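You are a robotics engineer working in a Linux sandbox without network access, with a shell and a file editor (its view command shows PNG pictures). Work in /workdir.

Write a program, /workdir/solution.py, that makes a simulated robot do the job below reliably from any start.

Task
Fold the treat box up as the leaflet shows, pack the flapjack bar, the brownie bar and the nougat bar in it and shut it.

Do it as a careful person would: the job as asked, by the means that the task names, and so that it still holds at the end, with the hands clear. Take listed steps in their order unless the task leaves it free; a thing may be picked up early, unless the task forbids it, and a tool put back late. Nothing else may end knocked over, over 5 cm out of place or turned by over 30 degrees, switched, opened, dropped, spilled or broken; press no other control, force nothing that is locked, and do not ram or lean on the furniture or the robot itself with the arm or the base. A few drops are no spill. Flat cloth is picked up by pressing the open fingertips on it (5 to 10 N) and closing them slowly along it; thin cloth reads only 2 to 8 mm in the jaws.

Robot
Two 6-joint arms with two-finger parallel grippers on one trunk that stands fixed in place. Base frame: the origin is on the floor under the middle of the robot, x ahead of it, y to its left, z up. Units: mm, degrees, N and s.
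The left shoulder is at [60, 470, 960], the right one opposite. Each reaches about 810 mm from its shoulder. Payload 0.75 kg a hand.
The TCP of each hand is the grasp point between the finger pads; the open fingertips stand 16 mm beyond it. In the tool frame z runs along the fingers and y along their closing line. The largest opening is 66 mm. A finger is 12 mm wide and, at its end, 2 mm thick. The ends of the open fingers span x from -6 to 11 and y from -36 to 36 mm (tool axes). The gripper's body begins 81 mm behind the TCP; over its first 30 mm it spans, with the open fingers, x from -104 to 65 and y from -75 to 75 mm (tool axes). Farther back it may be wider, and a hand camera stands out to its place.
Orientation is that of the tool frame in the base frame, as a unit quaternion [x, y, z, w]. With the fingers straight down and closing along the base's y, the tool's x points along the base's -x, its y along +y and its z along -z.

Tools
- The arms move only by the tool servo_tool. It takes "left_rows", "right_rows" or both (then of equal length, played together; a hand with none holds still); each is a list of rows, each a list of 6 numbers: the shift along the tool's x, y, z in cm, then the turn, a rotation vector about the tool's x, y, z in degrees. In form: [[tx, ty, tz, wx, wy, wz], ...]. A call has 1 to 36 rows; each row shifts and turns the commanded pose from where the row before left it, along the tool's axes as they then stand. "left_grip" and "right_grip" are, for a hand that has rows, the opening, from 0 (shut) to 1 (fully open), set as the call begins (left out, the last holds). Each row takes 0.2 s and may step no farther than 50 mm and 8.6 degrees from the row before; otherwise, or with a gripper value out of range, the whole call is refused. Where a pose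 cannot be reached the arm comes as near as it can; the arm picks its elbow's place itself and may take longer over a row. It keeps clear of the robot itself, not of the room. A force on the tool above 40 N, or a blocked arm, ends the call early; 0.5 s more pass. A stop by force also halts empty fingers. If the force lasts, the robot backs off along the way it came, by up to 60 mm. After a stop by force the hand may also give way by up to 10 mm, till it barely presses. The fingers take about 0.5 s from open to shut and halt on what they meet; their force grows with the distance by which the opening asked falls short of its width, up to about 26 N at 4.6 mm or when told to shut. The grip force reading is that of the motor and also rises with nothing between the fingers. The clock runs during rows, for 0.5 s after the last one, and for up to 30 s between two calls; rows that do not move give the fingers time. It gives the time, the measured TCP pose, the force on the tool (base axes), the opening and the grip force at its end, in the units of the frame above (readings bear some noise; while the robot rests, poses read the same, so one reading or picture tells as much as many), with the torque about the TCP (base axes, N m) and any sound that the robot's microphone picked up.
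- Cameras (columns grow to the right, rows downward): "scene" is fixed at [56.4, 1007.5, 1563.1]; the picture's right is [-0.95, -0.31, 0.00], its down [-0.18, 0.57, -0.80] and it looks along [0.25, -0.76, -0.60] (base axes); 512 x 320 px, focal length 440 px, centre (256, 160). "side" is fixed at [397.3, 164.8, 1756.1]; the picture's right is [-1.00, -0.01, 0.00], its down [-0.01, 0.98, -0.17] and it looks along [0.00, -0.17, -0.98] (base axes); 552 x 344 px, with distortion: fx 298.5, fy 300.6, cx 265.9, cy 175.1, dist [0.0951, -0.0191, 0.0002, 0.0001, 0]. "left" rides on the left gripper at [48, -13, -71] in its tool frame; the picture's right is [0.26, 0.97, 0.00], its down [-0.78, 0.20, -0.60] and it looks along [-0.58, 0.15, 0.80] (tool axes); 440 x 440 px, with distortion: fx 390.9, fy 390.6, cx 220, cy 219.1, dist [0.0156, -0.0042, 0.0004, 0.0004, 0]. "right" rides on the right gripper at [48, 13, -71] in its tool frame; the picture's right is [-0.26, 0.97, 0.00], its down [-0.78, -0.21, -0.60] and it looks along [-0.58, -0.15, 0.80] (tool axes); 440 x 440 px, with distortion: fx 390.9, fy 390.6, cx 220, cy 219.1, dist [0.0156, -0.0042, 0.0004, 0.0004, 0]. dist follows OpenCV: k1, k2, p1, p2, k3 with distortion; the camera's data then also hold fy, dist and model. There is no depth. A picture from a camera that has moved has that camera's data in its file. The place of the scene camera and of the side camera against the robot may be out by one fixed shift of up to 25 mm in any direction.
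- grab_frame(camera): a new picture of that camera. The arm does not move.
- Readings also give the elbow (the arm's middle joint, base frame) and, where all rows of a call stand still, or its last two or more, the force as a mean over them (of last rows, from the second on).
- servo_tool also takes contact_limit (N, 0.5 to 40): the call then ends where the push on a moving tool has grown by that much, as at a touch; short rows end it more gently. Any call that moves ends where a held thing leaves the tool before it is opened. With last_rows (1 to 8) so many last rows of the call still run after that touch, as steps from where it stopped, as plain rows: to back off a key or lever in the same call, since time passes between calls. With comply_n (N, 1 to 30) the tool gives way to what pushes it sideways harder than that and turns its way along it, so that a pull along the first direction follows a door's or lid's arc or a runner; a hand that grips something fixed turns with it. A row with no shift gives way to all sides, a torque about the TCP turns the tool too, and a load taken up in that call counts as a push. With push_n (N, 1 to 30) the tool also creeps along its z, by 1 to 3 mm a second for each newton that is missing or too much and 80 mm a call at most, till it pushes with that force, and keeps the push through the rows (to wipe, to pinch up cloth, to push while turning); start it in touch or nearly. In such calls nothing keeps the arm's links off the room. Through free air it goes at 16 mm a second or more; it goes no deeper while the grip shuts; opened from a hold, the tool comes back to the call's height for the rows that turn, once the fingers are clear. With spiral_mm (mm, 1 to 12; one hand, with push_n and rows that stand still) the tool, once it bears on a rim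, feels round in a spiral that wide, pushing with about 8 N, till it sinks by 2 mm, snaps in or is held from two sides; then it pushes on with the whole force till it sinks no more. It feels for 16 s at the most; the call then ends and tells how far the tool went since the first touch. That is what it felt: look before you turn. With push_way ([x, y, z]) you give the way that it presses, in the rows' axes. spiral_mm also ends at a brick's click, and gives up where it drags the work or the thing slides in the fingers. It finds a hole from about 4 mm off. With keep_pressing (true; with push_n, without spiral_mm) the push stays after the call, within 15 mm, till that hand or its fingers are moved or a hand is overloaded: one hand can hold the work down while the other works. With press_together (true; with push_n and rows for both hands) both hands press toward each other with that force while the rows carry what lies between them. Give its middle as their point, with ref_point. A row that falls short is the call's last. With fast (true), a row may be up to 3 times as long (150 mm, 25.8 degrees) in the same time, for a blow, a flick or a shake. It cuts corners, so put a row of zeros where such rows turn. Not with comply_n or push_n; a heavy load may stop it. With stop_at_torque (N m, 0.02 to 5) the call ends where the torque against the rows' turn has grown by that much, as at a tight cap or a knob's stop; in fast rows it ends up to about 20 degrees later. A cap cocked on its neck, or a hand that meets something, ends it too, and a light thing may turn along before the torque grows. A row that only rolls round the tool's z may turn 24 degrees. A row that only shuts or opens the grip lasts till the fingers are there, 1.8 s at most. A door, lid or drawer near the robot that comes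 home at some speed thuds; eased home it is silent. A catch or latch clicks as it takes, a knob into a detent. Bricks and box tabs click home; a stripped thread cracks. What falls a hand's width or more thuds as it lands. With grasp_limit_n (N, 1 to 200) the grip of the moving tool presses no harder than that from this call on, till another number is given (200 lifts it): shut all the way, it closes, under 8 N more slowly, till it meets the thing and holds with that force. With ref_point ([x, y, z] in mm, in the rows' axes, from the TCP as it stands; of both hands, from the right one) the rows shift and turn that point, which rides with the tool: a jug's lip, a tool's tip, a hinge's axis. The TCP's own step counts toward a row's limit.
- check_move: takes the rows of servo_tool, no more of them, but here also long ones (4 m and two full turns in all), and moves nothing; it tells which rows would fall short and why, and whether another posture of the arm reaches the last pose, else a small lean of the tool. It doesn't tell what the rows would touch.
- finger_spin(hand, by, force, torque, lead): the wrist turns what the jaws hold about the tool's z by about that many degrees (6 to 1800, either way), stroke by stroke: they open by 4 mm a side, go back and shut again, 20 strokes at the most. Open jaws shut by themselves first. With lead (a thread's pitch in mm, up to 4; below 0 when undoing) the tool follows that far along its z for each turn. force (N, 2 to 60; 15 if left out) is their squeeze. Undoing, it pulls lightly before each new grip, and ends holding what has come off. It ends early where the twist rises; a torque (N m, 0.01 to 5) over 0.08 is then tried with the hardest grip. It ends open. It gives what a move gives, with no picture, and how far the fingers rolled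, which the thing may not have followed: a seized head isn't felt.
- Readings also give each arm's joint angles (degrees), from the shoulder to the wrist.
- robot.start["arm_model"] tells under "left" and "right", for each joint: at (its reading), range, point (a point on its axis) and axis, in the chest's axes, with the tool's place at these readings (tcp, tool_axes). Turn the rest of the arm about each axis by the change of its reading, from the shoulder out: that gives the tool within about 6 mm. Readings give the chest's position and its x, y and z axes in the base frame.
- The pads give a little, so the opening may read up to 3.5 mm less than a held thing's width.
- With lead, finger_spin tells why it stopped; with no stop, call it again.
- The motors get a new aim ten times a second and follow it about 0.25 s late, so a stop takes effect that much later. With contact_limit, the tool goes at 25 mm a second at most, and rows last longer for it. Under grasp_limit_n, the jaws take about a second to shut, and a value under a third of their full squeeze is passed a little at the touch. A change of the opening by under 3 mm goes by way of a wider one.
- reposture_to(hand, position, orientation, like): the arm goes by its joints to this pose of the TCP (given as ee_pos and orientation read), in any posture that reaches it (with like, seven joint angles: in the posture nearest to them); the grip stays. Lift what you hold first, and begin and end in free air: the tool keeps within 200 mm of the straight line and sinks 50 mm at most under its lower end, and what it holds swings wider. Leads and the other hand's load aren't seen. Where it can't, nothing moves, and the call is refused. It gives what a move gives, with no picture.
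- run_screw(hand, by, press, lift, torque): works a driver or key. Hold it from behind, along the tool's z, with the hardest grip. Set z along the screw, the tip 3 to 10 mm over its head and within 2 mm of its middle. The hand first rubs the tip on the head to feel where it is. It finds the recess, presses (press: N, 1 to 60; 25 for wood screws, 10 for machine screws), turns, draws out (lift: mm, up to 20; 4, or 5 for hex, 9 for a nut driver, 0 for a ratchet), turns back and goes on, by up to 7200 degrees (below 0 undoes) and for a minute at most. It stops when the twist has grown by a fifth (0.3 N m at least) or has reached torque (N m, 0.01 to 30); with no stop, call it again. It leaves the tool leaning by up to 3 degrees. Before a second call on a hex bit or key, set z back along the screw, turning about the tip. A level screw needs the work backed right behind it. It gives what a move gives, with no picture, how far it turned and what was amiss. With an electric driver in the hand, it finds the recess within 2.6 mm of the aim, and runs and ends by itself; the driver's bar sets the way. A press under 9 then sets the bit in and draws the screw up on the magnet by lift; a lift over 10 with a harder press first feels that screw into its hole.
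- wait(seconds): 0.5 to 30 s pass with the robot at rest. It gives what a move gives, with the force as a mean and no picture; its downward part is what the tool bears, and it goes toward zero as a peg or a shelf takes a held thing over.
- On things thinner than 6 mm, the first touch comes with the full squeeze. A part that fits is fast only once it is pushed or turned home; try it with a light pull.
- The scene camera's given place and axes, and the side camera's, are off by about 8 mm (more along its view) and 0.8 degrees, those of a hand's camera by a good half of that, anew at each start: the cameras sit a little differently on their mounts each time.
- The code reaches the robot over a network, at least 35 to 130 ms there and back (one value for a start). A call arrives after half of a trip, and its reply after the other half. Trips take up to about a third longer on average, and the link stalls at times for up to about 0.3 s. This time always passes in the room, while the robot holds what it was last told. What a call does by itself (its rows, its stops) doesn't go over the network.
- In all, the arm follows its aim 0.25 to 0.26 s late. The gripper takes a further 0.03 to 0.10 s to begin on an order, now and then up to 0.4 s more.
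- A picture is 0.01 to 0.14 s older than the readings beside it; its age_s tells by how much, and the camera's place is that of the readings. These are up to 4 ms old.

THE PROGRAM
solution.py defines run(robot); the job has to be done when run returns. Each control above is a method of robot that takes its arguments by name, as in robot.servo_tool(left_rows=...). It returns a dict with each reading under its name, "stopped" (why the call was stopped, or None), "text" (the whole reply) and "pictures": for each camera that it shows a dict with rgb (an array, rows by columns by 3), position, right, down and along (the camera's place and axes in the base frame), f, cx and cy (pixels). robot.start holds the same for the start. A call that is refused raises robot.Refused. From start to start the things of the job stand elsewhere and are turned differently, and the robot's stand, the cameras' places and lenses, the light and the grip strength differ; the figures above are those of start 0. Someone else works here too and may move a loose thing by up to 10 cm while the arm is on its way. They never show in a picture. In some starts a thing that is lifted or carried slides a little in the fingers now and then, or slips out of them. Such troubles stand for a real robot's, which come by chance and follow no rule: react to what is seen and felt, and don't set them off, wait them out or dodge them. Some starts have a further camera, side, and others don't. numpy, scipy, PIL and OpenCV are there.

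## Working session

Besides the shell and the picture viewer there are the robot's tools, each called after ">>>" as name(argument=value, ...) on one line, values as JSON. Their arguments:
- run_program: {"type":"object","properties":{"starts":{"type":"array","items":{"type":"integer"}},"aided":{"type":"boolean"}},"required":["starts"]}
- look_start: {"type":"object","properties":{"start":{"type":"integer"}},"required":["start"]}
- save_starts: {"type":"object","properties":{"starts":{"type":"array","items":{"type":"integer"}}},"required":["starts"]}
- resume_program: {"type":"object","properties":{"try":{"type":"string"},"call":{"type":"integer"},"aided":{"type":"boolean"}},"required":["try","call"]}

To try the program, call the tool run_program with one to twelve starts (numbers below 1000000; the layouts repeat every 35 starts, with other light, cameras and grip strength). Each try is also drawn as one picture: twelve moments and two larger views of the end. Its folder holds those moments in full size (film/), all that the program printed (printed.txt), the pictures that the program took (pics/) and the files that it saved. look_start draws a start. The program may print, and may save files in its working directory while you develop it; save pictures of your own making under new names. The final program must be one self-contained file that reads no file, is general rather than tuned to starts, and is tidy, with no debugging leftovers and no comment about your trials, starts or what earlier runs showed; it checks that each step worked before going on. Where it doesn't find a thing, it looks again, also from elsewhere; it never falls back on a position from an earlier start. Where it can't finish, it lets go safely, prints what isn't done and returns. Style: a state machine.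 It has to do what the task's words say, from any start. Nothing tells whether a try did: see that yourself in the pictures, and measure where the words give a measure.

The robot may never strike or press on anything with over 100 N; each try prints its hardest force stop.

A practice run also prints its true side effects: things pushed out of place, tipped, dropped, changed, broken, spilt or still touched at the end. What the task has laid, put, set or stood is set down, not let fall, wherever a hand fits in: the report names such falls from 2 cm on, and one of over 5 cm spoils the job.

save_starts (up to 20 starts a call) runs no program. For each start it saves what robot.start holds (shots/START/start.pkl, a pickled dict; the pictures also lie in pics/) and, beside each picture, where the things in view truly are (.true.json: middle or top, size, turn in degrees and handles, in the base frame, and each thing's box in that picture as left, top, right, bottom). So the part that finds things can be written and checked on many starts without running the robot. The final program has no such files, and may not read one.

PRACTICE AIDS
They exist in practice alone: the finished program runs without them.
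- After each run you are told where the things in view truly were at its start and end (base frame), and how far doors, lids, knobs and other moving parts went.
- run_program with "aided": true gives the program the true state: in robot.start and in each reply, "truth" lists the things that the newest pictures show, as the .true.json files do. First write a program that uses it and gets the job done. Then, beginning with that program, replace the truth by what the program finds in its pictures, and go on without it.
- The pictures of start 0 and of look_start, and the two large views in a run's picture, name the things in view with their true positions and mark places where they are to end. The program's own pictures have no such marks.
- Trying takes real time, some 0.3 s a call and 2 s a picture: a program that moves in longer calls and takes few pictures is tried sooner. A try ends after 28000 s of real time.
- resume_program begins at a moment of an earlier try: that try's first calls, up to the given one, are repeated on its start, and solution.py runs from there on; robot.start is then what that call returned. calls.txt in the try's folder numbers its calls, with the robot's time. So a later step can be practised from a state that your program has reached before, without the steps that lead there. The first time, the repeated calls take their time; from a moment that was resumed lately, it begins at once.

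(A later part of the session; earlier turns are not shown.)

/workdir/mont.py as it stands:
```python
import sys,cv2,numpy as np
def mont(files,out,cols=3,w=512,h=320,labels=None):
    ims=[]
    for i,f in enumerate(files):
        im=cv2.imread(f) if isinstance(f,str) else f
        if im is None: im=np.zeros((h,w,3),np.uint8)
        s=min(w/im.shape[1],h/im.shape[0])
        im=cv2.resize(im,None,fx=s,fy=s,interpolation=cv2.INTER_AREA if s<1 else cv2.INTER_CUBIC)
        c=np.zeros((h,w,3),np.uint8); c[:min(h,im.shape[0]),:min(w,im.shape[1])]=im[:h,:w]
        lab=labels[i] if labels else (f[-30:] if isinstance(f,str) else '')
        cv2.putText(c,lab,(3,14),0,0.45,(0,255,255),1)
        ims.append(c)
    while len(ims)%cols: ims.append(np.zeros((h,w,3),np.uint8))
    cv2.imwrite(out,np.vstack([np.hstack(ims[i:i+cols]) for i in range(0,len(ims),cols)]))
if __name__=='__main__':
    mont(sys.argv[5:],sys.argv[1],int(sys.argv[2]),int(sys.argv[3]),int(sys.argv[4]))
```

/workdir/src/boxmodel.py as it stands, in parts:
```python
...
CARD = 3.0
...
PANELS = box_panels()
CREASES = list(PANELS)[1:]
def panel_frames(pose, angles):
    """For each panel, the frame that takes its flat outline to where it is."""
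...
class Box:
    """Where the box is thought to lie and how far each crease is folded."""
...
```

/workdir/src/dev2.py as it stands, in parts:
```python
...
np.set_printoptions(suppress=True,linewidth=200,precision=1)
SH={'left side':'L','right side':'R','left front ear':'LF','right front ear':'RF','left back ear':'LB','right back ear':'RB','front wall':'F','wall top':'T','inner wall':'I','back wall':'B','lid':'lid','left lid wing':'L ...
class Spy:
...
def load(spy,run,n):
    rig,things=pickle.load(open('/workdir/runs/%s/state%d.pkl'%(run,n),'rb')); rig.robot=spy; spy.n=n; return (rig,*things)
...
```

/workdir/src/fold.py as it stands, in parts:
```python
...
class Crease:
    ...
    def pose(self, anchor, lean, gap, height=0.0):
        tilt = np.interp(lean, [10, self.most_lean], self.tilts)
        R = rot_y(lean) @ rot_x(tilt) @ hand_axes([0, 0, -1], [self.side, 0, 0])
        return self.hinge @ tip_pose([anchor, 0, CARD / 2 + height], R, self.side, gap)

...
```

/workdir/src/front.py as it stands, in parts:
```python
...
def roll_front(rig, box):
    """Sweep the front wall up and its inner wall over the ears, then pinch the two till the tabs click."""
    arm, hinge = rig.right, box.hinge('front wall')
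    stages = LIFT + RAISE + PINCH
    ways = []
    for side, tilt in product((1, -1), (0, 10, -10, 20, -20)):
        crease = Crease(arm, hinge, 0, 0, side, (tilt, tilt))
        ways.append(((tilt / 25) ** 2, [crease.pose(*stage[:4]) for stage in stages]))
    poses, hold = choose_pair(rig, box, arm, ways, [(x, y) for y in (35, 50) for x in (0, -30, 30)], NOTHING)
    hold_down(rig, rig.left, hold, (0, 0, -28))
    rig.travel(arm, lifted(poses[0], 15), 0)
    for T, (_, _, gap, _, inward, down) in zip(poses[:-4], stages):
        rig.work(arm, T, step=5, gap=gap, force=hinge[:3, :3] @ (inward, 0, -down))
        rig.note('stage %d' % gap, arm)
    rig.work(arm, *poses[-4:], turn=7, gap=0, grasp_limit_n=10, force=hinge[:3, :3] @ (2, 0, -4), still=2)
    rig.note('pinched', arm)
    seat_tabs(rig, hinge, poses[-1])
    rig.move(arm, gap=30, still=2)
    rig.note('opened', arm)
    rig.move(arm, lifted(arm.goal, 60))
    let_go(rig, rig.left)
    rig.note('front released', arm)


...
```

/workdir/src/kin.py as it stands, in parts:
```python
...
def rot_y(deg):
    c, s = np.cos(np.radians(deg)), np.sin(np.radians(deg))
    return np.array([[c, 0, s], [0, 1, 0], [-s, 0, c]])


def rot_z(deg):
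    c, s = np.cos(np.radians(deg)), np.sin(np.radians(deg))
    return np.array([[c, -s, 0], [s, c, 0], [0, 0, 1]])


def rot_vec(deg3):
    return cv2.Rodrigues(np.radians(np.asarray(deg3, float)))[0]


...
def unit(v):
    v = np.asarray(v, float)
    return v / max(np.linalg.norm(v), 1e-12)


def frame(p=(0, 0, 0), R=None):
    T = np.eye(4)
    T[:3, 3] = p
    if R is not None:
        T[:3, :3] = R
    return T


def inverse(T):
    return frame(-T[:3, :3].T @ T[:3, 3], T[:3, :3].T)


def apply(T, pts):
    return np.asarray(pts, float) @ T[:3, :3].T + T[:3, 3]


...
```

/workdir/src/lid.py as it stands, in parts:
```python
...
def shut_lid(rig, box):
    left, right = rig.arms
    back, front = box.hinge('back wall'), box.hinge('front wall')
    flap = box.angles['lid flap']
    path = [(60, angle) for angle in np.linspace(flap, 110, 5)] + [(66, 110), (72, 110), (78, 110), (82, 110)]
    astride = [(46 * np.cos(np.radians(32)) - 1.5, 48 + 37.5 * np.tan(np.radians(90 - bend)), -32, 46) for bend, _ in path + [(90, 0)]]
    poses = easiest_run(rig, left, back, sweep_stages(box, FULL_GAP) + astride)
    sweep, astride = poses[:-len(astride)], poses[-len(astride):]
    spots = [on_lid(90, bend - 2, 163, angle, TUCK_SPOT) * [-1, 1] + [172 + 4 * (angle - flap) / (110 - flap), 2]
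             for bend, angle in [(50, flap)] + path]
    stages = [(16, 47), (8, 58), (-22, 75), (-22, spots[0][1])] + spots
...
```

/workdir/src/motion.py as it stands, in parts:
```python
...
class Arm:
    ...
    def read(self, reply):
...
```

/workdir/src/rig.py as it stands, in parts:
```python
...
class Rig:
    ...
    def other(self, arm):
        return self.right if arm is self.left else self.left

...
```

View /workdir/tmp/a.png

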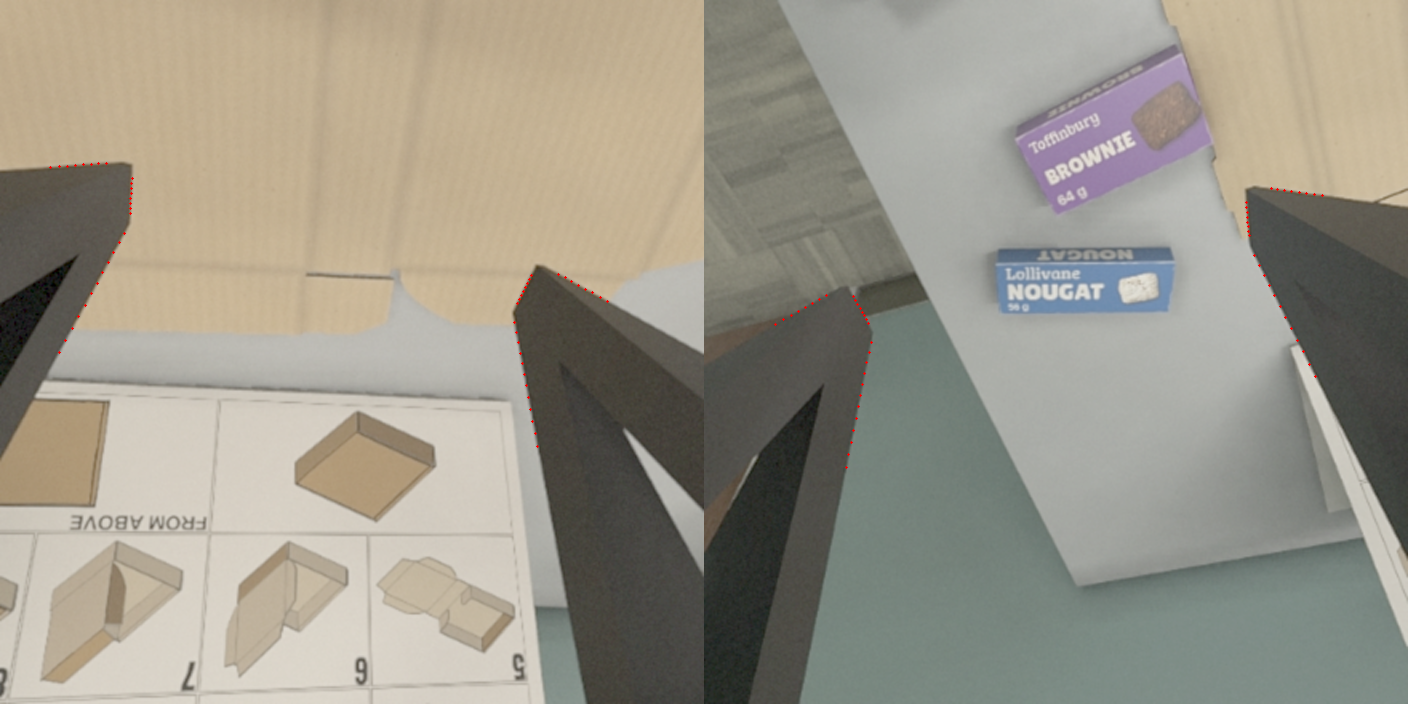

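```bash
cd /workdir && cat > src/picture.py <<'E'
from rig import *
from scipy.ndimage import gaussian_filter1d, map_coordinates
from scipy.optimize import least_squares

# ---------------------------------------------------------------- pictures

def camera_frame(data):
    axes = np.array([data['right'], data['down'], data['along']], float).T
    return frame(data['position'], Rot.from_matrix(axes).as_matrix())


def nudged(T, change):
    return T @ frame(change[:3], rot_vec(change[3:6]))


def on_table(place, height=0.0):
    return frame([place[0], place[1], TABLE + height], rot_z(place[2]))


class Picture:
    """A camera's picture, sorted into the colours of the things in the job."""

    def __init__(self, data, camera, cast=(-0.03, 0.02)):
        self.data, self.camera = data, camera
        self.focal = np.array([data['f'], data.get('fy', data['f'])])
        self.centre = np.array([data['cx'], data['cy']]) - 0.5
        self.dist = np.zeros(5) if data.get('dist') is None else np.asarray(data['dist'])
        red, green, blue = cv2.split(cv2.GaussianBlur(np.asarray(data['rgb'], np.float32), (0, 0), 1.0) + 6)
        self.light = np.log((red + green + blue) / 3)
        self.warmth = (red - blue) / (red + blue + 8)
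        self.tints = np.log(red / green), np.log(green / blue)
        a, b = self.tints[0] - cast[0], self.tints[1] - cast[1]
        hue, depth = np.degrees(np.arctan2(b, a)), np.hypot(a, b)
        self.dark = self.light < np.percentile(self.light, 90) - 0.75
        self.colours = {'orange': (hue > 25) & (hue < 65) & (a > 0.39), 'purple': (hue > -80) & (hue < -35) & (depth > 0.22),
                        'blue': (hue > -165) & (hue < -115) & (depth > 0.2), 'pink': (abs(hue) < 22) & (depth > 0.15) & ~self.dark,
                        'card': (hue > 42) & (hue < 72) & (depth > 0.22) & (a <= 0.39),
                        'paper': (hue > 15) & (hue < 80) & (depth > 0.045) & ~self.dark, 'table': (depth < 0.1) & ~self.dark}

    def project(self, points, camera=None):
        local = apply(inverse(self.camera if camera is None else camera), points)
        x, y = np.moveaxis(local[..., :2] / np.maximum(local[..., 2:], 1.0), -1, 0)
        k1, k2, p1, p2, k3 = self.dist
        r2 = np.minimum(x * x + y * y, 2)
        scale = 1 + r2 * (k1 + r2 * (k2 + r2 * k3))
        return np.stack([x * (scale + 2 * p1 * y + 2 * p2 * x) + p2 * r2,
                         y * (scale + 2 * p2 * x + 2 * p1 * y) + p1 * r2], -1) * self.focal + self.centre

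    def at(self, image, points):
        """The values of an image where some points show; 0 outside the picture."""
        column, row = np.moveaxis(np.rint(self.project(points)), -1, 0)
        inside = (row >= 0) & (row < image.shape[0]) & (column >= 0) & (column < image.shape[1])
        return image[(row * inside).astype(int), (column * inside).astype(int)] * inside

    def vote(self, colour):
        """1 where the colour shows, -1 where another does, and about 0 where an arm may be in the way."""
        return np.where(self.colours[colour], 1, np.where(self.dark, -0.1, -1)).astype(np.float32)

    def cast_at(self, points):
        """The colour cast, judged at points that should be bare table."""
        bare = points[self.at(~self.dark & (np.hypot(*self.tints) < 0.2), points)]
        return [np.median(self.at(tint, bare)) for tint in self.tints] if len(bare) > 10 else None

    def trace(self, kind, points, along, outward, reach):
        """Look across edges for what the picture shows of them: the pixels, the directions across and the strengths."""
        middle = self.project(points)
        across = (self.project(points + along) - middle) @ [[0, -1], [1, 0]]
        across *= (np.sign(np.sum(across * (self.project(points + outward) - middle), 1))
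                   / (np.linalg.norm(across, axis=1) + 1e-9))[:, None]
        offsets = np.arange(-reach - 7, reach + 7.1, 0.5)
        where = (middle[:, None] + offsets[:, None] * across[:, None]).transpose(2, 0, 1)[::-1]
        profile = map_coordinates(self.warmth if kind == 'outline' else self.light, where, order=1, cval=np.nan)
        if kind == 'crease':
            strength = gaussian_filter1d(profile - profile[:, [len(offsets) // 2]], 4, order=2) / 0.0004
        else:
            slope = gaussian_filter1d(np.logaddexp(profile, 4) if kind == 'finger' else profile, 2, order=1)
            strength = {'outline': -slope / 0.008, 'shade': abs(slope) / 0.008, 'finger': slope / 0.02}[kind]
        if kind != 'finger':
            hidden = cv2.dilate(np.uint8(self.dark & ~self.colours['card'] | self.colours['orange']), np.ones((5, 5)))
            strength *= map_coordinates(hidden, where, order=0, cval=1) == 0
        strength, offsets = np.nan_to_num(strength)[:, 14:-14], offsets[14:-14]
        peaks = (strength[:, 1:-1] >= strength[:, :-2]) & (strength[:, 1:-1] > strength[:, 2:]) & (strength[:, :-2] * strength[:, 2:] > 0)
        best = np.argmax(peaks * strength[:, 1:-1] / (1 + (offsets[1:-1] / reach) ** 2), 1)
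        rows = np.arange(len(best))
        before, peak, after = [strength[rows, best + i] for i in range(3)]
        found = offsets[best + 1] + 0.25 * peaks[rows, best] * (before - after) / np.minimum(before - 2 * peak + after, -1e-9)
        return middle + found[:, None] * across, across, peak * peaks[rows, best]


def search(pictures, colour, shape, middle, spans, steps):
    """The place (x, y, turn) at which a shape (points inside, points around) best matches a colour, and the match."""
    points = np.concatenate(shape)
    weights = np.concatenate([np.full(len(part), sign / 2 / len(part)) for part, sign in zip(shape, (1, -1))])
    votes, spans, steps = [picture.vote(colour) for picture in pictures], np.array(spans, float), np.array(steps, float)
    for _ in range(3):
        xs, ys, turns = [m + np.arange(-span, span + 1e-6, step) for m, span, step in zip(middle, spans, steps)]
        spots = np.array(list(product(xs, ys, [TABLE])))
        scores = np.array([np.mean([picture.at(vote, spots[:, None] + points @ rot_z(turn).T) @ weights
                                    for picture, vote in zip(pictures, votes)], 0) for turn in turns])
        turn, spot = np.unravel_index(scores.argmax(), scores.shape)
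        middle, spans, steps = np.r_[spots[spot, :2], turns[turn]], steps * 4 / 3, steps / 3
    return middle, scores.max()


def flat_shape(inside, margin, step):
    """Points just inside and just outside a flat figure, which is given by a test for lying in it."""
    grid = np.array(list(product(np.arange(-400, 400, step), np.arange(-400, 400, step), [0]))) @ rot_z(20)
    near = np.array([inside(grid + rot_z(turn) @ [margin, 0, 0]) for turn in range(0, 360, 45)])
    return grid[inside(grid) & ~near.all(0)], grid[~inside(grid) & near.any(0)]


def refine(misses, count, doubts, noise):
    """The change of some values that makes the misses (pixels) least, the weight of that evidence, and the misses left."""
    start = misses(np.zeros(count))
    slopes = np.array([(misses(step * 0.01) - start) / 0.01 for step in np.eye(count)]).T
    change = np.zeros(count)
    for _ in range(5):
        weighted = slopes.T / (noise ** 2 + (start + slopes @ change) ** 2)
        change = -np.linalg.solve(weighted @ slopes + np.diag(np.asarray(doubts, float) ** -2), weighted @ start)
    return change, weighted @ slopes, start + slopes @ change
E
cat > src/edges.py <<'E'
from picture import *

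# ---------------------------------------------------------------- the box in pictures

def blank_map():
    """The number (from 1) of the panel at each square millimetre of the flat blank."""
    numbers = np.zeros((1000, 1000), np.uint8)
    for number, panel in enumerate(PANELS.values()):
        cv2.fillPoly(numbers, [np.int32(np.rint(panel.outline[:, :2] + 500))], number + 1)
    return numbers


def panel_at(points):
    column, row = np.moveaxis(np.clip(np.rint(points[..., :2] + 500), 0, 999).astype(int), -1, 0)
    return BLANK_MAP[row, column]


def blank_edges(step=5.0):
    """Rows of: panel, whether on its crease, a point on its edge, the direction along it and the direction out."""
    rows = []
    for number, (name, panel) in enumerate(PANELS.items()):
        children = [i + 1 for i, other in enumerate(PANELS.values()) if other.parent == name]
        for a, b in zip(panel.outline, np.roll(panel.outline, -1, 0)):
            along, count = unit(b - a), int(np.linalg.norm(b - a) / step)
            outward = np.cross(along, [0, 0, 1])
            for point in np.linspace(a, b, 2 * count + 1)[1::2]:
                if panel_at(point + 2 * outward) not in children:
                    on_crease = panel.parent is not None and abs(apply(inverse(panel.hinge), point)[0]) < 0.1
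                    rows.append([number, on_crease, *point, *along, *outward])
    return np.array(rows)


BLANK_MAP = blank_map()
BLANK_EDGES = blank_edges()
BLANK_SHAPE = flat_shape(lambda points: panel_at(points) > 0, 25, 21)


def hits_card(frames, eye, points, within=np.inf):
    """Whether the lines of sight to some points meet the card, up to so many times their length."""
    hit = np.zeros(len(points), bool)
    for number, T in enumerate(frames):
        start, ways = apply(inverse(T), eye), (points - eye) @ T[:3, :3]
        share = -start[2] / (ways[:, 2] + 1e-9)
        hit |= (share > 0) & (share < within) & (panel_at(start + share[:, None] * ways) == number + 1)
    return hit


def frames_of(box):
    return np.array(list(panel_frames(box.pose, box.angles).values()))


def trace_box(picture, box, reach, kinds, panels=PANELS):
    """The box's edges as found near where they should show: panel, point on it, pixel, direction across, strength, kind."""
    frames, eye = frames_of(box), picture.camera[:3, 3]
    edges = BLANK_EDGES[np.array([name in panels for name in PANELS])[BLANK_EDGES[:, 0].astype(int)]]
    panel, on_crease = edges[:, 0].astype(int), edges[:, 1] > 0
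    turns = frames[panel, :3, :3]
    points, along, outward = [np.einsum('nij,nj->ni', turns, edges[:, i:i + 3]) for i in (2, 5, 8)]
    points += frames[panel, :3, 3]
    sight, normal = points - eye, turns[:, :, 2]
    far = np.linalg.norm(sight, axis=1)
    aside = np.cross(along, sight)
    aside *= (np.sign(np.sum(aside * outward, 1)) / np.linalg.norm(aside, axis=1))[:, None]
    clear = ~hits_card(frames, eye, points + aside * (3 + 3 * far / picture.focal[0])[:, None])
    flat = np.array([name in WIDE_CREASES and abs(box.angles[name]) < 4 for name in PANELS])[panel]
    folded = np.array([name in CREASES and abs(box.angles[name]) > 25 for name in PANELS])[panel]
    facing = np.where(on_crease, -np.sum(normal * sight, 1), np.sum(normal * aside, 1))
    offset = CARD / 2 * np.where((on_crease & clear)[:, None], aside, normal * np.sign(facing)[:, None])
    seen = ~hits_card(frames, eye, points + offset, 1 - 6 / far)
    sorts = {'outline': clear, 'crease': on_crease & flat & ~clear,
             'shade': ~clear & np.where(on_crease, folded, points[:, 2] > TABLE + 10)}
    found = []
    for kind in kinds:
        use = np.flatnonzero(seen & sorts[kind])
        pixels, across, strength = picture.trace(kind, (points + offset)[use], along[use], aside[use], reach)
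        local = edges[use, 2:5] + np.einsum('nji,nj->ni', turns[use], offset[use])
        found.append(np.c_[panel[use], local, pixels, across, strength, np.full(len(use), kind == 'shade')][strength > 1])
    return np.concatenate(found)


WIDE_CREASES = [name for name in CREASES if name not in ('front wall', 'wall top', 'inner wall')]


def edge_misses(picture, camera, frames, found):
    T = frames[found[:, 0].astype(int)]
    points = np.einsum('nij,nj->ni', T[:, :3, :3], found[:, 1:4]) + T[:, :3, 3]
    return np.sum((picture.project(points, camera) - found[:, 4:6]) * found[:, 6:8], 1)


def place_camera(picture, box, spans):
    """Put a picture's camera where the flat blank shows it to be. Gives the weight of that evidence, or None."""
    seeming, match = search([picture], 'card', BLANK_SHAPE, box.place, spans, (12, 12, 3))
    picture.camera = box.pose @ inverse(on_table(seeming, CARD / 2)) @ picture.camera
    scale = picture.focal[0] / np.linalg.norm(picture.camera[:3, 3] - box.pose[:3, 3])
    for reach in np.maximum(np.array([16, 10, 6, 4, 4]) * min(scale, 1.2), 2.5):
        found = trace_box(picture, box, reach, ['outline'] + ['crease'] * bool(reach < 8 and scale > 0.7))
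        if len(found) < 50:
            return None
        frames = frames_of(box)
        change, weight, left = refine(lambda x: edge_misses(picture, nudged(picture.camera, x), frames, found),
                                      6, [10, 10, 10, 2, 2, 2], reach / 5)
        picture.camera = nudged(picture.camera, change)
    picture.report = (len(found), np.median(np.abs(left)), match)
    return weight if np.median(np.abs(left)) < 0.6 else None


def fingertip_edges():
    """Points on the open fingers' outline, with the directions along and out of it (tool frame)."""
    rows = []
    for s in (1, -1):
        rows += [[x, s * 33, 16, 1, 0, 0, 0, -s, 1] for x in np.linspace(0.6, 6.4, 8)]
        for corner, along, outward, length in (([-1.3, s * 33, 16], [-0.352, s * 0.096, -1], [-1, -s, 0], 24),
                                               ([8.4, s * 35.5, 16], [0.212, s * 0.409, -1], [1, 0, 0], 12)):
            rows += [[*(corner + back * np.array(along)), *along, *outward] for back in np.linspace(2, length, 10)]
    return np.split(np.array(rows), 3, axis=1)


def place_on_hand(picture):
    """Put a picture's camera where the open fingers show it to be on the hand. Gives the weight of that evidence."""
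    points, along, outward = fingertip_edges()
    for reach in (60, 40, 25, 15, 8, 4, 3):
        pixels, across, strength = picture.trace('finger', points, along, outward, reach)
        change, weight, left = refine(lambda x: np.sum((picture.project(points, nudged(picture.camera, x)) - pixels) * across, 1)
                                      * (strength > 1), 6, [4, 4, 4, *[0.05 if reach > 10 else 0.2] * 3], reach / 4)
        picture.camera = nudged(picture.camera, change)
    picture.report = np.mean((strength > 1) & (np.abs(left) < 0.7))
    return weight if np.mean((strength > 1) & (np.abs(left) < 0.7)) > 0.7 else None
E
cat > t11.py <<'E'
import sys,pickle,time,json; sys.path.insert(0,'src')
from edges import *
np.set_printoptions(suppress=True,linewidth=200,precision=1)
print(len(BLANK_EDGES),[len(x) for x in BLANK_SHAPE])
for s in range(0,40):
    d=pickle.load(open(f'shots/{s}/start.pkl','rb')); t=[x for c in ('scene','side') for x in json.load(open(f'shots/{s}/pics/000_{c}.true.json'))['things'] if x['name']=='treat box'][0]
    tr=np.r_[t['centre'][:2],t['yaw']]; out=[]
    for c in ('scene','side'):
        t0=time.time(); p=Picture(d['pictures'][c],camera_frame(d['pictures'][c]))
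        pl,m=search([p],'card',BLANK_SHAPE,[420,80,0],(200,300,180),(25,25,15))
        box=Box(); box.place=tr; C=p.camera; w=place_camera(p,box,(60,60,6))
        out+=[c,pl-tr,'%.2f'%m,w is not None,np.round(getattr(p,'report',[0]*2)[:2],2).tolist(),np.round(p.camera[:3,3]-C[:3,3])]
    if s%3==0 or False in out[3::6]: print(s,*out,'%.1fs'%(time.time()-t0))
E
python t11.py
```

```text
782 [86, 91]
0 scene [ 2.8 -9.1  2. ] 0.85 True [267.0, 0.07] [-6. 13. -2.] side [  5.6 -17.4   0.3] 0.83 True [266.0, 0.1] [-28.  12.  -7.] 0.1s
3 scene [ -5.3 -16.1   0.3] 0.85 True [254.0, 0.09] [-1. 11.  1.] side [ -60.9  139.4 -179.7] 0.56 True [191.0, 0.08] [-5. 12. -2.] 0.2s
6 scene [-26.4 -33.4   0.7] 0.59 True [182.0, 0.08] [12.  2. 19.] side [ -7.  -14.    0.7] 0.75 True [240.0, 0.09] [ 2. 21. -7.] 0.2s
9 scene [ 14.  -25.7  -1. ] 0.42 True [108.0, 0.08] [-18.  13.  10.] side [-8.2 10.4  0.7] 0.60 True [196.0, 0.09] [-10. -26.  -4.] 0.2s
12 scene [11.7 -5.3  0.7] 0.91 True [293.0, 0.08] [-6.  0. -6.] side [25.6  0.2  0.7] 0.74 True [251.0, 0.09] [-22.  -0.  -1.] 0.2s
15 scene [  1.9 -23.7  -1. ] 0.69 True [227.0, 0.1] [  5.  -9. -15.] side [ -81.4  154.1 -179.3] 0.52 True [178.0, 0.08] [ 13. -14.  -4.] 0.2s
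18 scene [ -7.7 -19.3   1.3] 0.79 True [235.0, 0.1] [12.  2.  7.] side [ -41.   136.2 -177. ] 0.50 True [185.0, 0.11] [ 4.  4. -6.] 0.1s
21 scene [  8.1 -12.6   0.7] 0.83 True [254.0, 0.1] [ 4. 11. 12.] side [ -22.4  137.4 -179.3] 0.57 True [253.0, 0.1] [-8. 13. -5.] 0.1s
24 scene [ -71.6  142.  -180.7] 0.64 True [302.0, 0.09] [14. -4.  6.] side [-13.2  11.4   1. ] 0.75 True [287.0, 0.07] [19. -1. -1.] 0.2s
27 scene [-10.3  17.9   0. ] 0.92 True [296.0, 0.08] [ 3. -8. -3.] side [-10.3   4.    0. ] 0.82 True [265.0, 0.11] [ 4. -8.  4.] 0.2s
30 scene [ -33.7  148.8 -178. ] 0.59 True [204.0, 0.09] [20.  0. 11.] side [ -39.2  143.2 -176.3] 0.50 True [147.0, 0.1] [  4.   8. -12.] 0.2s
33 scene [ -4.  -14.4   0.3] 0.66 True [190.0, 0.06] [ 7. -2. -0.] side [-4.   5.   0.3] 0.67 True [221.0, 0.1] [ 5. -2. -4.] 0.2s
36 scene [32.  -3.1  0.7] 0.88 True [299.0, 0.2] [-9. -1. -5.] side [7.  2.4 0.7] 0.76 True [248.0, 0.12] [-4.  7.  7.] 0.1s
39 scene [  21.8  134.8 -177.3] 0.57 True [265.0, 0.11] [-24.  -5.  -5.] side [ 10.7 -15.2  -0.7] 0.78 True [251.0, 0.11] [19.  1. -6.] 0.1s
```

```bash
cd /workdir && cat > t12.py <<'E'
import sys,pickle,time,json; sys.path.insert(0,'src')
from edges import *
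from mont import mont
np.set_printoptions(suppress=True,linewidth=200,precision=1)
def truth(s):
    return {x['name']:x for c in ('scene','side','left','right') for x in json.load(open(f'shots/{s}/pics/000_{c}.true.json'))['things']}
def pics(s):
    d=pickle.load(open(f'shots/{s}/start.pkl','rb')); t=truth(s)['treat box']
    box=Box(); box.place=np.r_[t['centre'][:2],t['yaw']]; out=[]
    for c in ('scene','side'):
        p=Picture(d['pictures'][c],camera_frame(d['pictures'][c])); place_camera(p,box,(60,60,6))
        out.append(Picture(p.data,p.camera,p.cast_at(apply(box.pose,BLANK_SHAPE[1]))))
    return box,out
def classes(p):
    im=np.zeros(p.light.shape+(3,),np.uint8); im[~p.dark]=(0,90,0)
    for k,c in dict(table=(130,130,130),paper=(255,255,255),card=(0,220,220),pink=(180,180,255),orange=(0,100,255),purple=(200,0,160),blue=(255,80,0)).items(): im[p.colours[k]]=c
    return im
if __name__=='__main__':
    ims=[]
    for s in (0,3,9,15,24,27):
        box,ps=pics(s); ims+=[classes(p) for p in ps]
    mont(ims,'tmp/a.png',3,512,320,['']*12)
E
python t12.py
```

```text
(no output)
```

View /workdir/tmp/a.png

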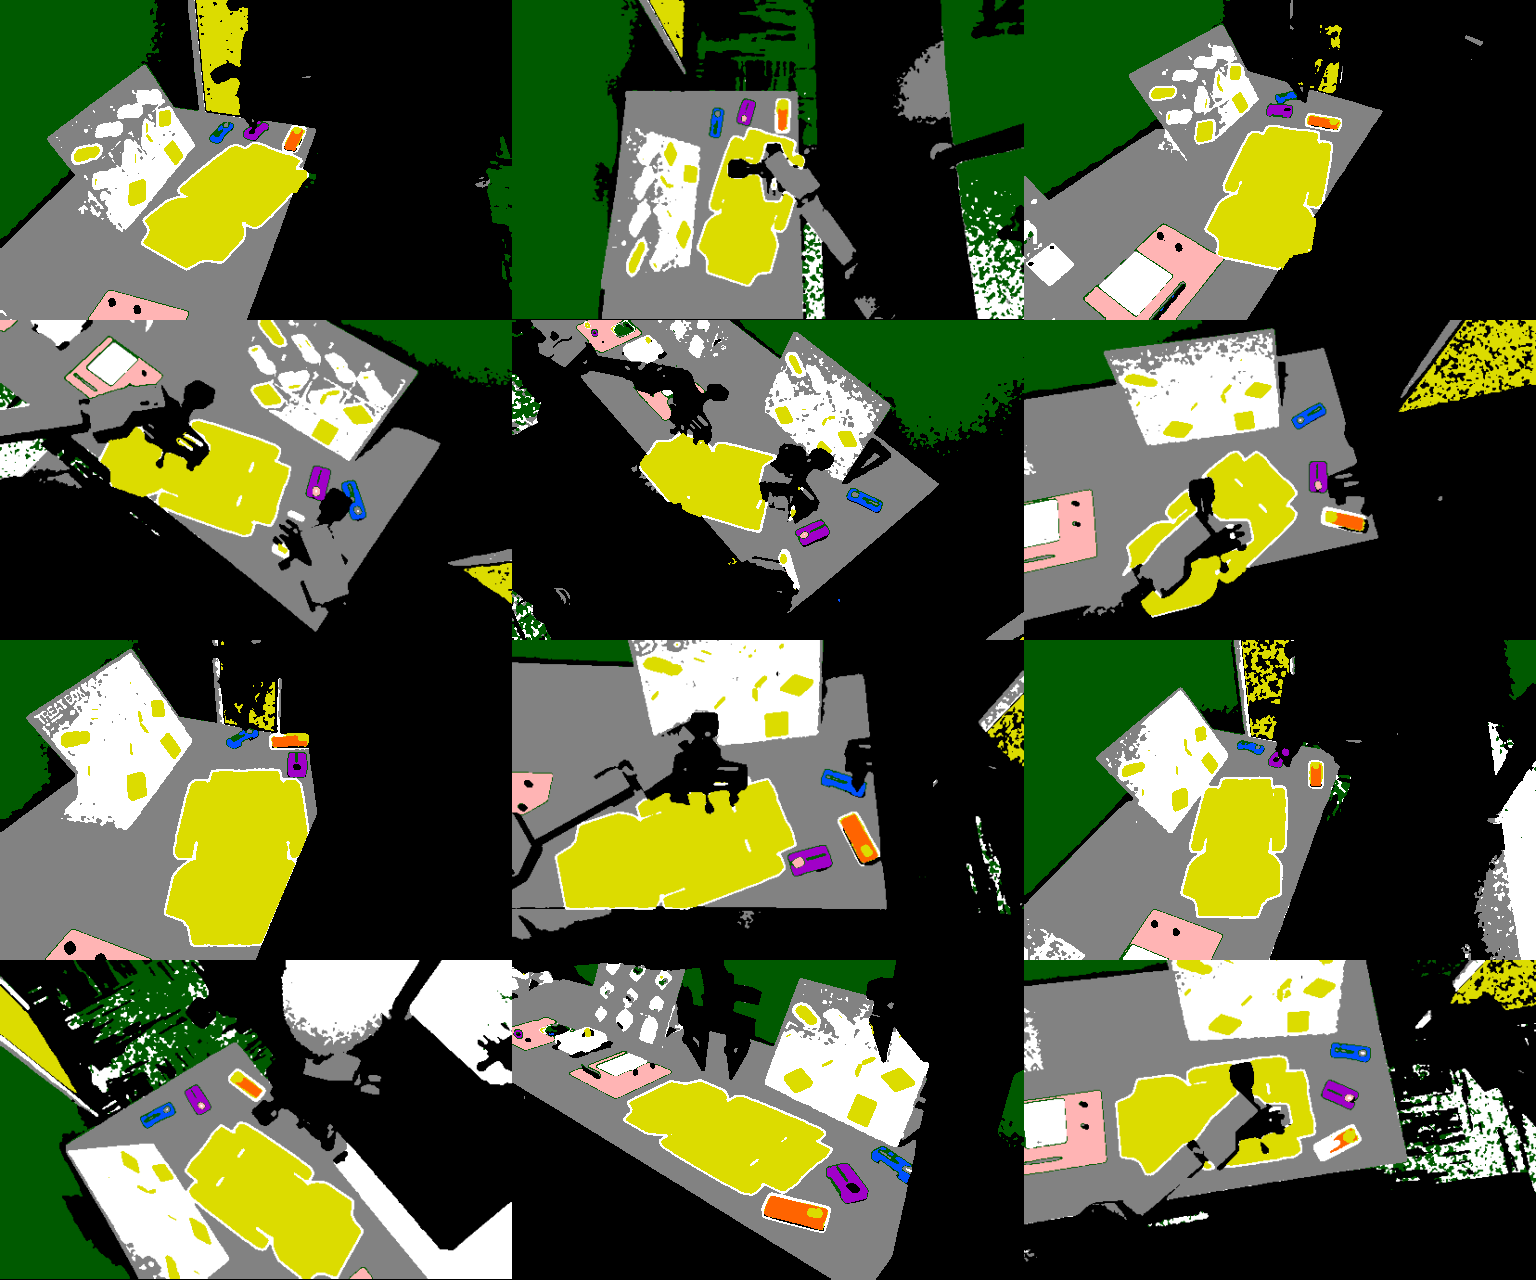

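```bash
cd /workdir && python - <<'E'
s=open('src/picture.py').read()
s=s.replace("def __init__(self, data, camera, cast=(-0.03, 0.02)):","def __init__(self, data, camera, cast=None):")
s=s.replace("""        a, b = self.tints[0] - cast[0], self.tints[1] - cast[1]
""","""        bare, card = ((-0.03, 0.02), (0.2, 0.36)) if cast is None else cast
        a, b = [(self.tints[i] - bare[i]) / (card[i] - bare[i]) * usual for i, usual in enumerate((0.24, 0.35))]
""")
s=s.replace("'paper': (hue > 15) & (hue < 80) & (depth > 0.045) & ~self.dark,","'paper': (0.6 * a + 0.8 * b > 0.028) & (a > -0.03) & ~self.dark,")
s=s.replace("(a > 0.39)","(a > 0.36)").replace("(a <= 0.39)","(a <= 0.36)")
i=s.index("    def cast_at"); j=s.index("    def trace")
s=s[:i]+'''    def cast_at(self, card, around):
        """The tints of bare table and of card, judged at points where they should show."""
        depth = np.hypot(*self.tints)
        spots = around[self.at(~self.dark & (depth < 0.2), around)], card[self.at(~self.dark & (depth > 0.2), card)]
        return [[np.median(self.at(tint, part)) for tint in self.tints] for part in spots] if min(map(len, spots)) > 8 else None

'''+s[j:]
open('src/picture.py','w').write(s)
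E
sed -i 's/p.cast_at(apply(box.pose,BLANK_SHAPE\[1\]))/p.cast_at(*[apply(box.pose,x) for x in BLANK_SHAPE])/' t12.py
cat > t13.py <<'E'
from t12 import *
def shape(W,H,lean,m=30,step=18):
    ins,out=flat_shape(lambda p:(abs(p[:,1])<W/2)&(p[:,0]>0)&(p[:,0]<H),m,step)
    out=out@rot_y(-lean).T; low=out[:,2]<0; out[low,0]/=np.cos(np.radians(lean)); out[low,2]=0
    return ins@rot_y(-lean).T,out
D=[pics(s) for s in range(0,35,2)]
g=np.array([400,300,60.]); P=[search(ps,'paper',shape(*g),[640,100,0],(120,250,40),(15,15,8))[0] for b,ps in D]
def score(g):
    sh=shape(*g,15,8); r=[search(ps,'paper',sh,p,(6,6,1.5),(6,6,1.5)) for (b,ps),p in zip(D,P)]
    return np.mean([x[1] for x in r]),[x[0] for x in r]
best,P=score(g)
for st in (1,1,.5,.25):
    for d in np.diag([16,16,4.])*st:
        for sg in (1,-1):
            while True:
                v,Q=score(g+sg*d)
                if v<=best: break
                best,P,g=v,Q,g+sg*d
    print(g,best,flush=True)
for (b,ps),p in zip(D,P): print(p,b.place,search(ps[:1],'paper',shape(*g),[640,100,0],(120,250,40),(15,15,8)))
E
timeout 550 python t13.py
```

```text
[432. 300.  60.] 0.6295167256465535
[432. 300.  60.] 0.6295167256465535
[424. 300.  60.] 0.6593562134527765
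[424. 304.  60.] 0.6811577872271466
[608.7 151.7  -3.2] [395.  78. -17.] (array([608.3, 148.3,  -2.7]), np.float64(0.8108920863898975))
[670.7  71.   -0.4] [476.  96.   5.] (array([671.7,  68.3,   0.9]), np.float64(0.8206906475677773))
[642.  127.3  -5.9] [401.  48.   4.] (array([640. , 131.7,  -6.2]), np.float64(0.6709208634755173))
[625.    1.3   3.3] [427.  19.  -9.] (array([625. ,   0. ,   4.4]), np.float64(0.7786561152585556))
[673.7  42.7  -0.3] [439.  98.  17.] (array([673.3,  46.7,  -0. ]), np.float64(0.8118129496778095))
[731.7  99.3   1.4] [430.  15. -11.] (array([730. ,  98.3,   1.8]), np.float64(0.7621007194780626))
[668.3 231.7   2.3] [475. 252. -14.] (array([668.3, 230. ,   2.7]), np.float64(0.7669208633683147))
[641.3  75.   -6.9] [433.  75.  14.] (array([641.7,  75. ,  -6.2]), np.float64(0.7755251799901193))
[640.  141.3   6.9] [397.  82.   1.] (array([638.3, 138.3,   7.1]), np.float64(0.8550503597443919))
[678.3 172.   -2.5] [386. 141.   7.] (array([676.7, 175. ,  -1.8]), np.float64(0.7534820144152907))
[635.   87.3  -1.6] [371. 105.  -5.] (array([633.3,  85. ,  -0.9]), np.float64(0.5900115109675658))
[649.   23.3   5.7] [399.   7.  28.] (array([648.3,  20. ,   6.2]), np.float64(0.736604316653966))
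[662.7  90.    1. ] [486. 163.  19.] (array([663.3,  88.3,   0.9]), np.float64(0.7742014388971628))
[658.3  55.    4.9] [389.  29.  23.] (array([656.7,  56.7,   5.3]), np.float64(0.8268258994401797))
[596.3 174.3  -2.7] [354.  94.  33.] (array([595. , 170. ,  -2.7]), np.float64(0.6914244606460606))
[696.  184.3 -13.9] [437. 109.   8.] (array([695. , 183.3, -13.3]), np.float64(0.8645755396112274))
[643.3 179.    2.3] [386. 169.   3.] (array([641.7, 180. ,   1.8]), np.float64(0.6273697842739047))
[602.  181.    2.2] [375.  82. -22.] (array([601.7, 180. ,   2.7]), np.float64(0.7462302159291814))
```

```bash
cd /workdir && cat > t14.py <<'E'
from t12 import *
ims=[]
for s in range(35):
    box,ps=pics(s); T=truth(s)
    X,Y=np.meshgrid(np.arange(800,140,-10/3),np.arange(600,-420,-10/3),indexing='ij'); G=np.stack([X,Y,X*0+740],-1)
    c=[np.stack([p.at(p.data['rgb'][...,k],G) for k in (2,1,0)],-1) for p in ps]
    im=np.ascontiguousarray(np.where((c[1].max(2)>0.8*c[0].max(2))[...,None],c[1],c[0]).astype(np.uint8))
    px=lambda P:np.int32(np.c_[(600-P[:,1])*.3,(800-P[:,0])*.3])
    B=on_table([395,70,0])
    for pn in PANELS.values(): cv2.polylines(im,[px(apply(B,pn.outline))],True,(0,0,255))
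    ims.append(im)
mont(ims,'tmp/a.png',5,306,198,[str(i) for i in range(35)])
E
python t14.py
```

```text
(no output)
```

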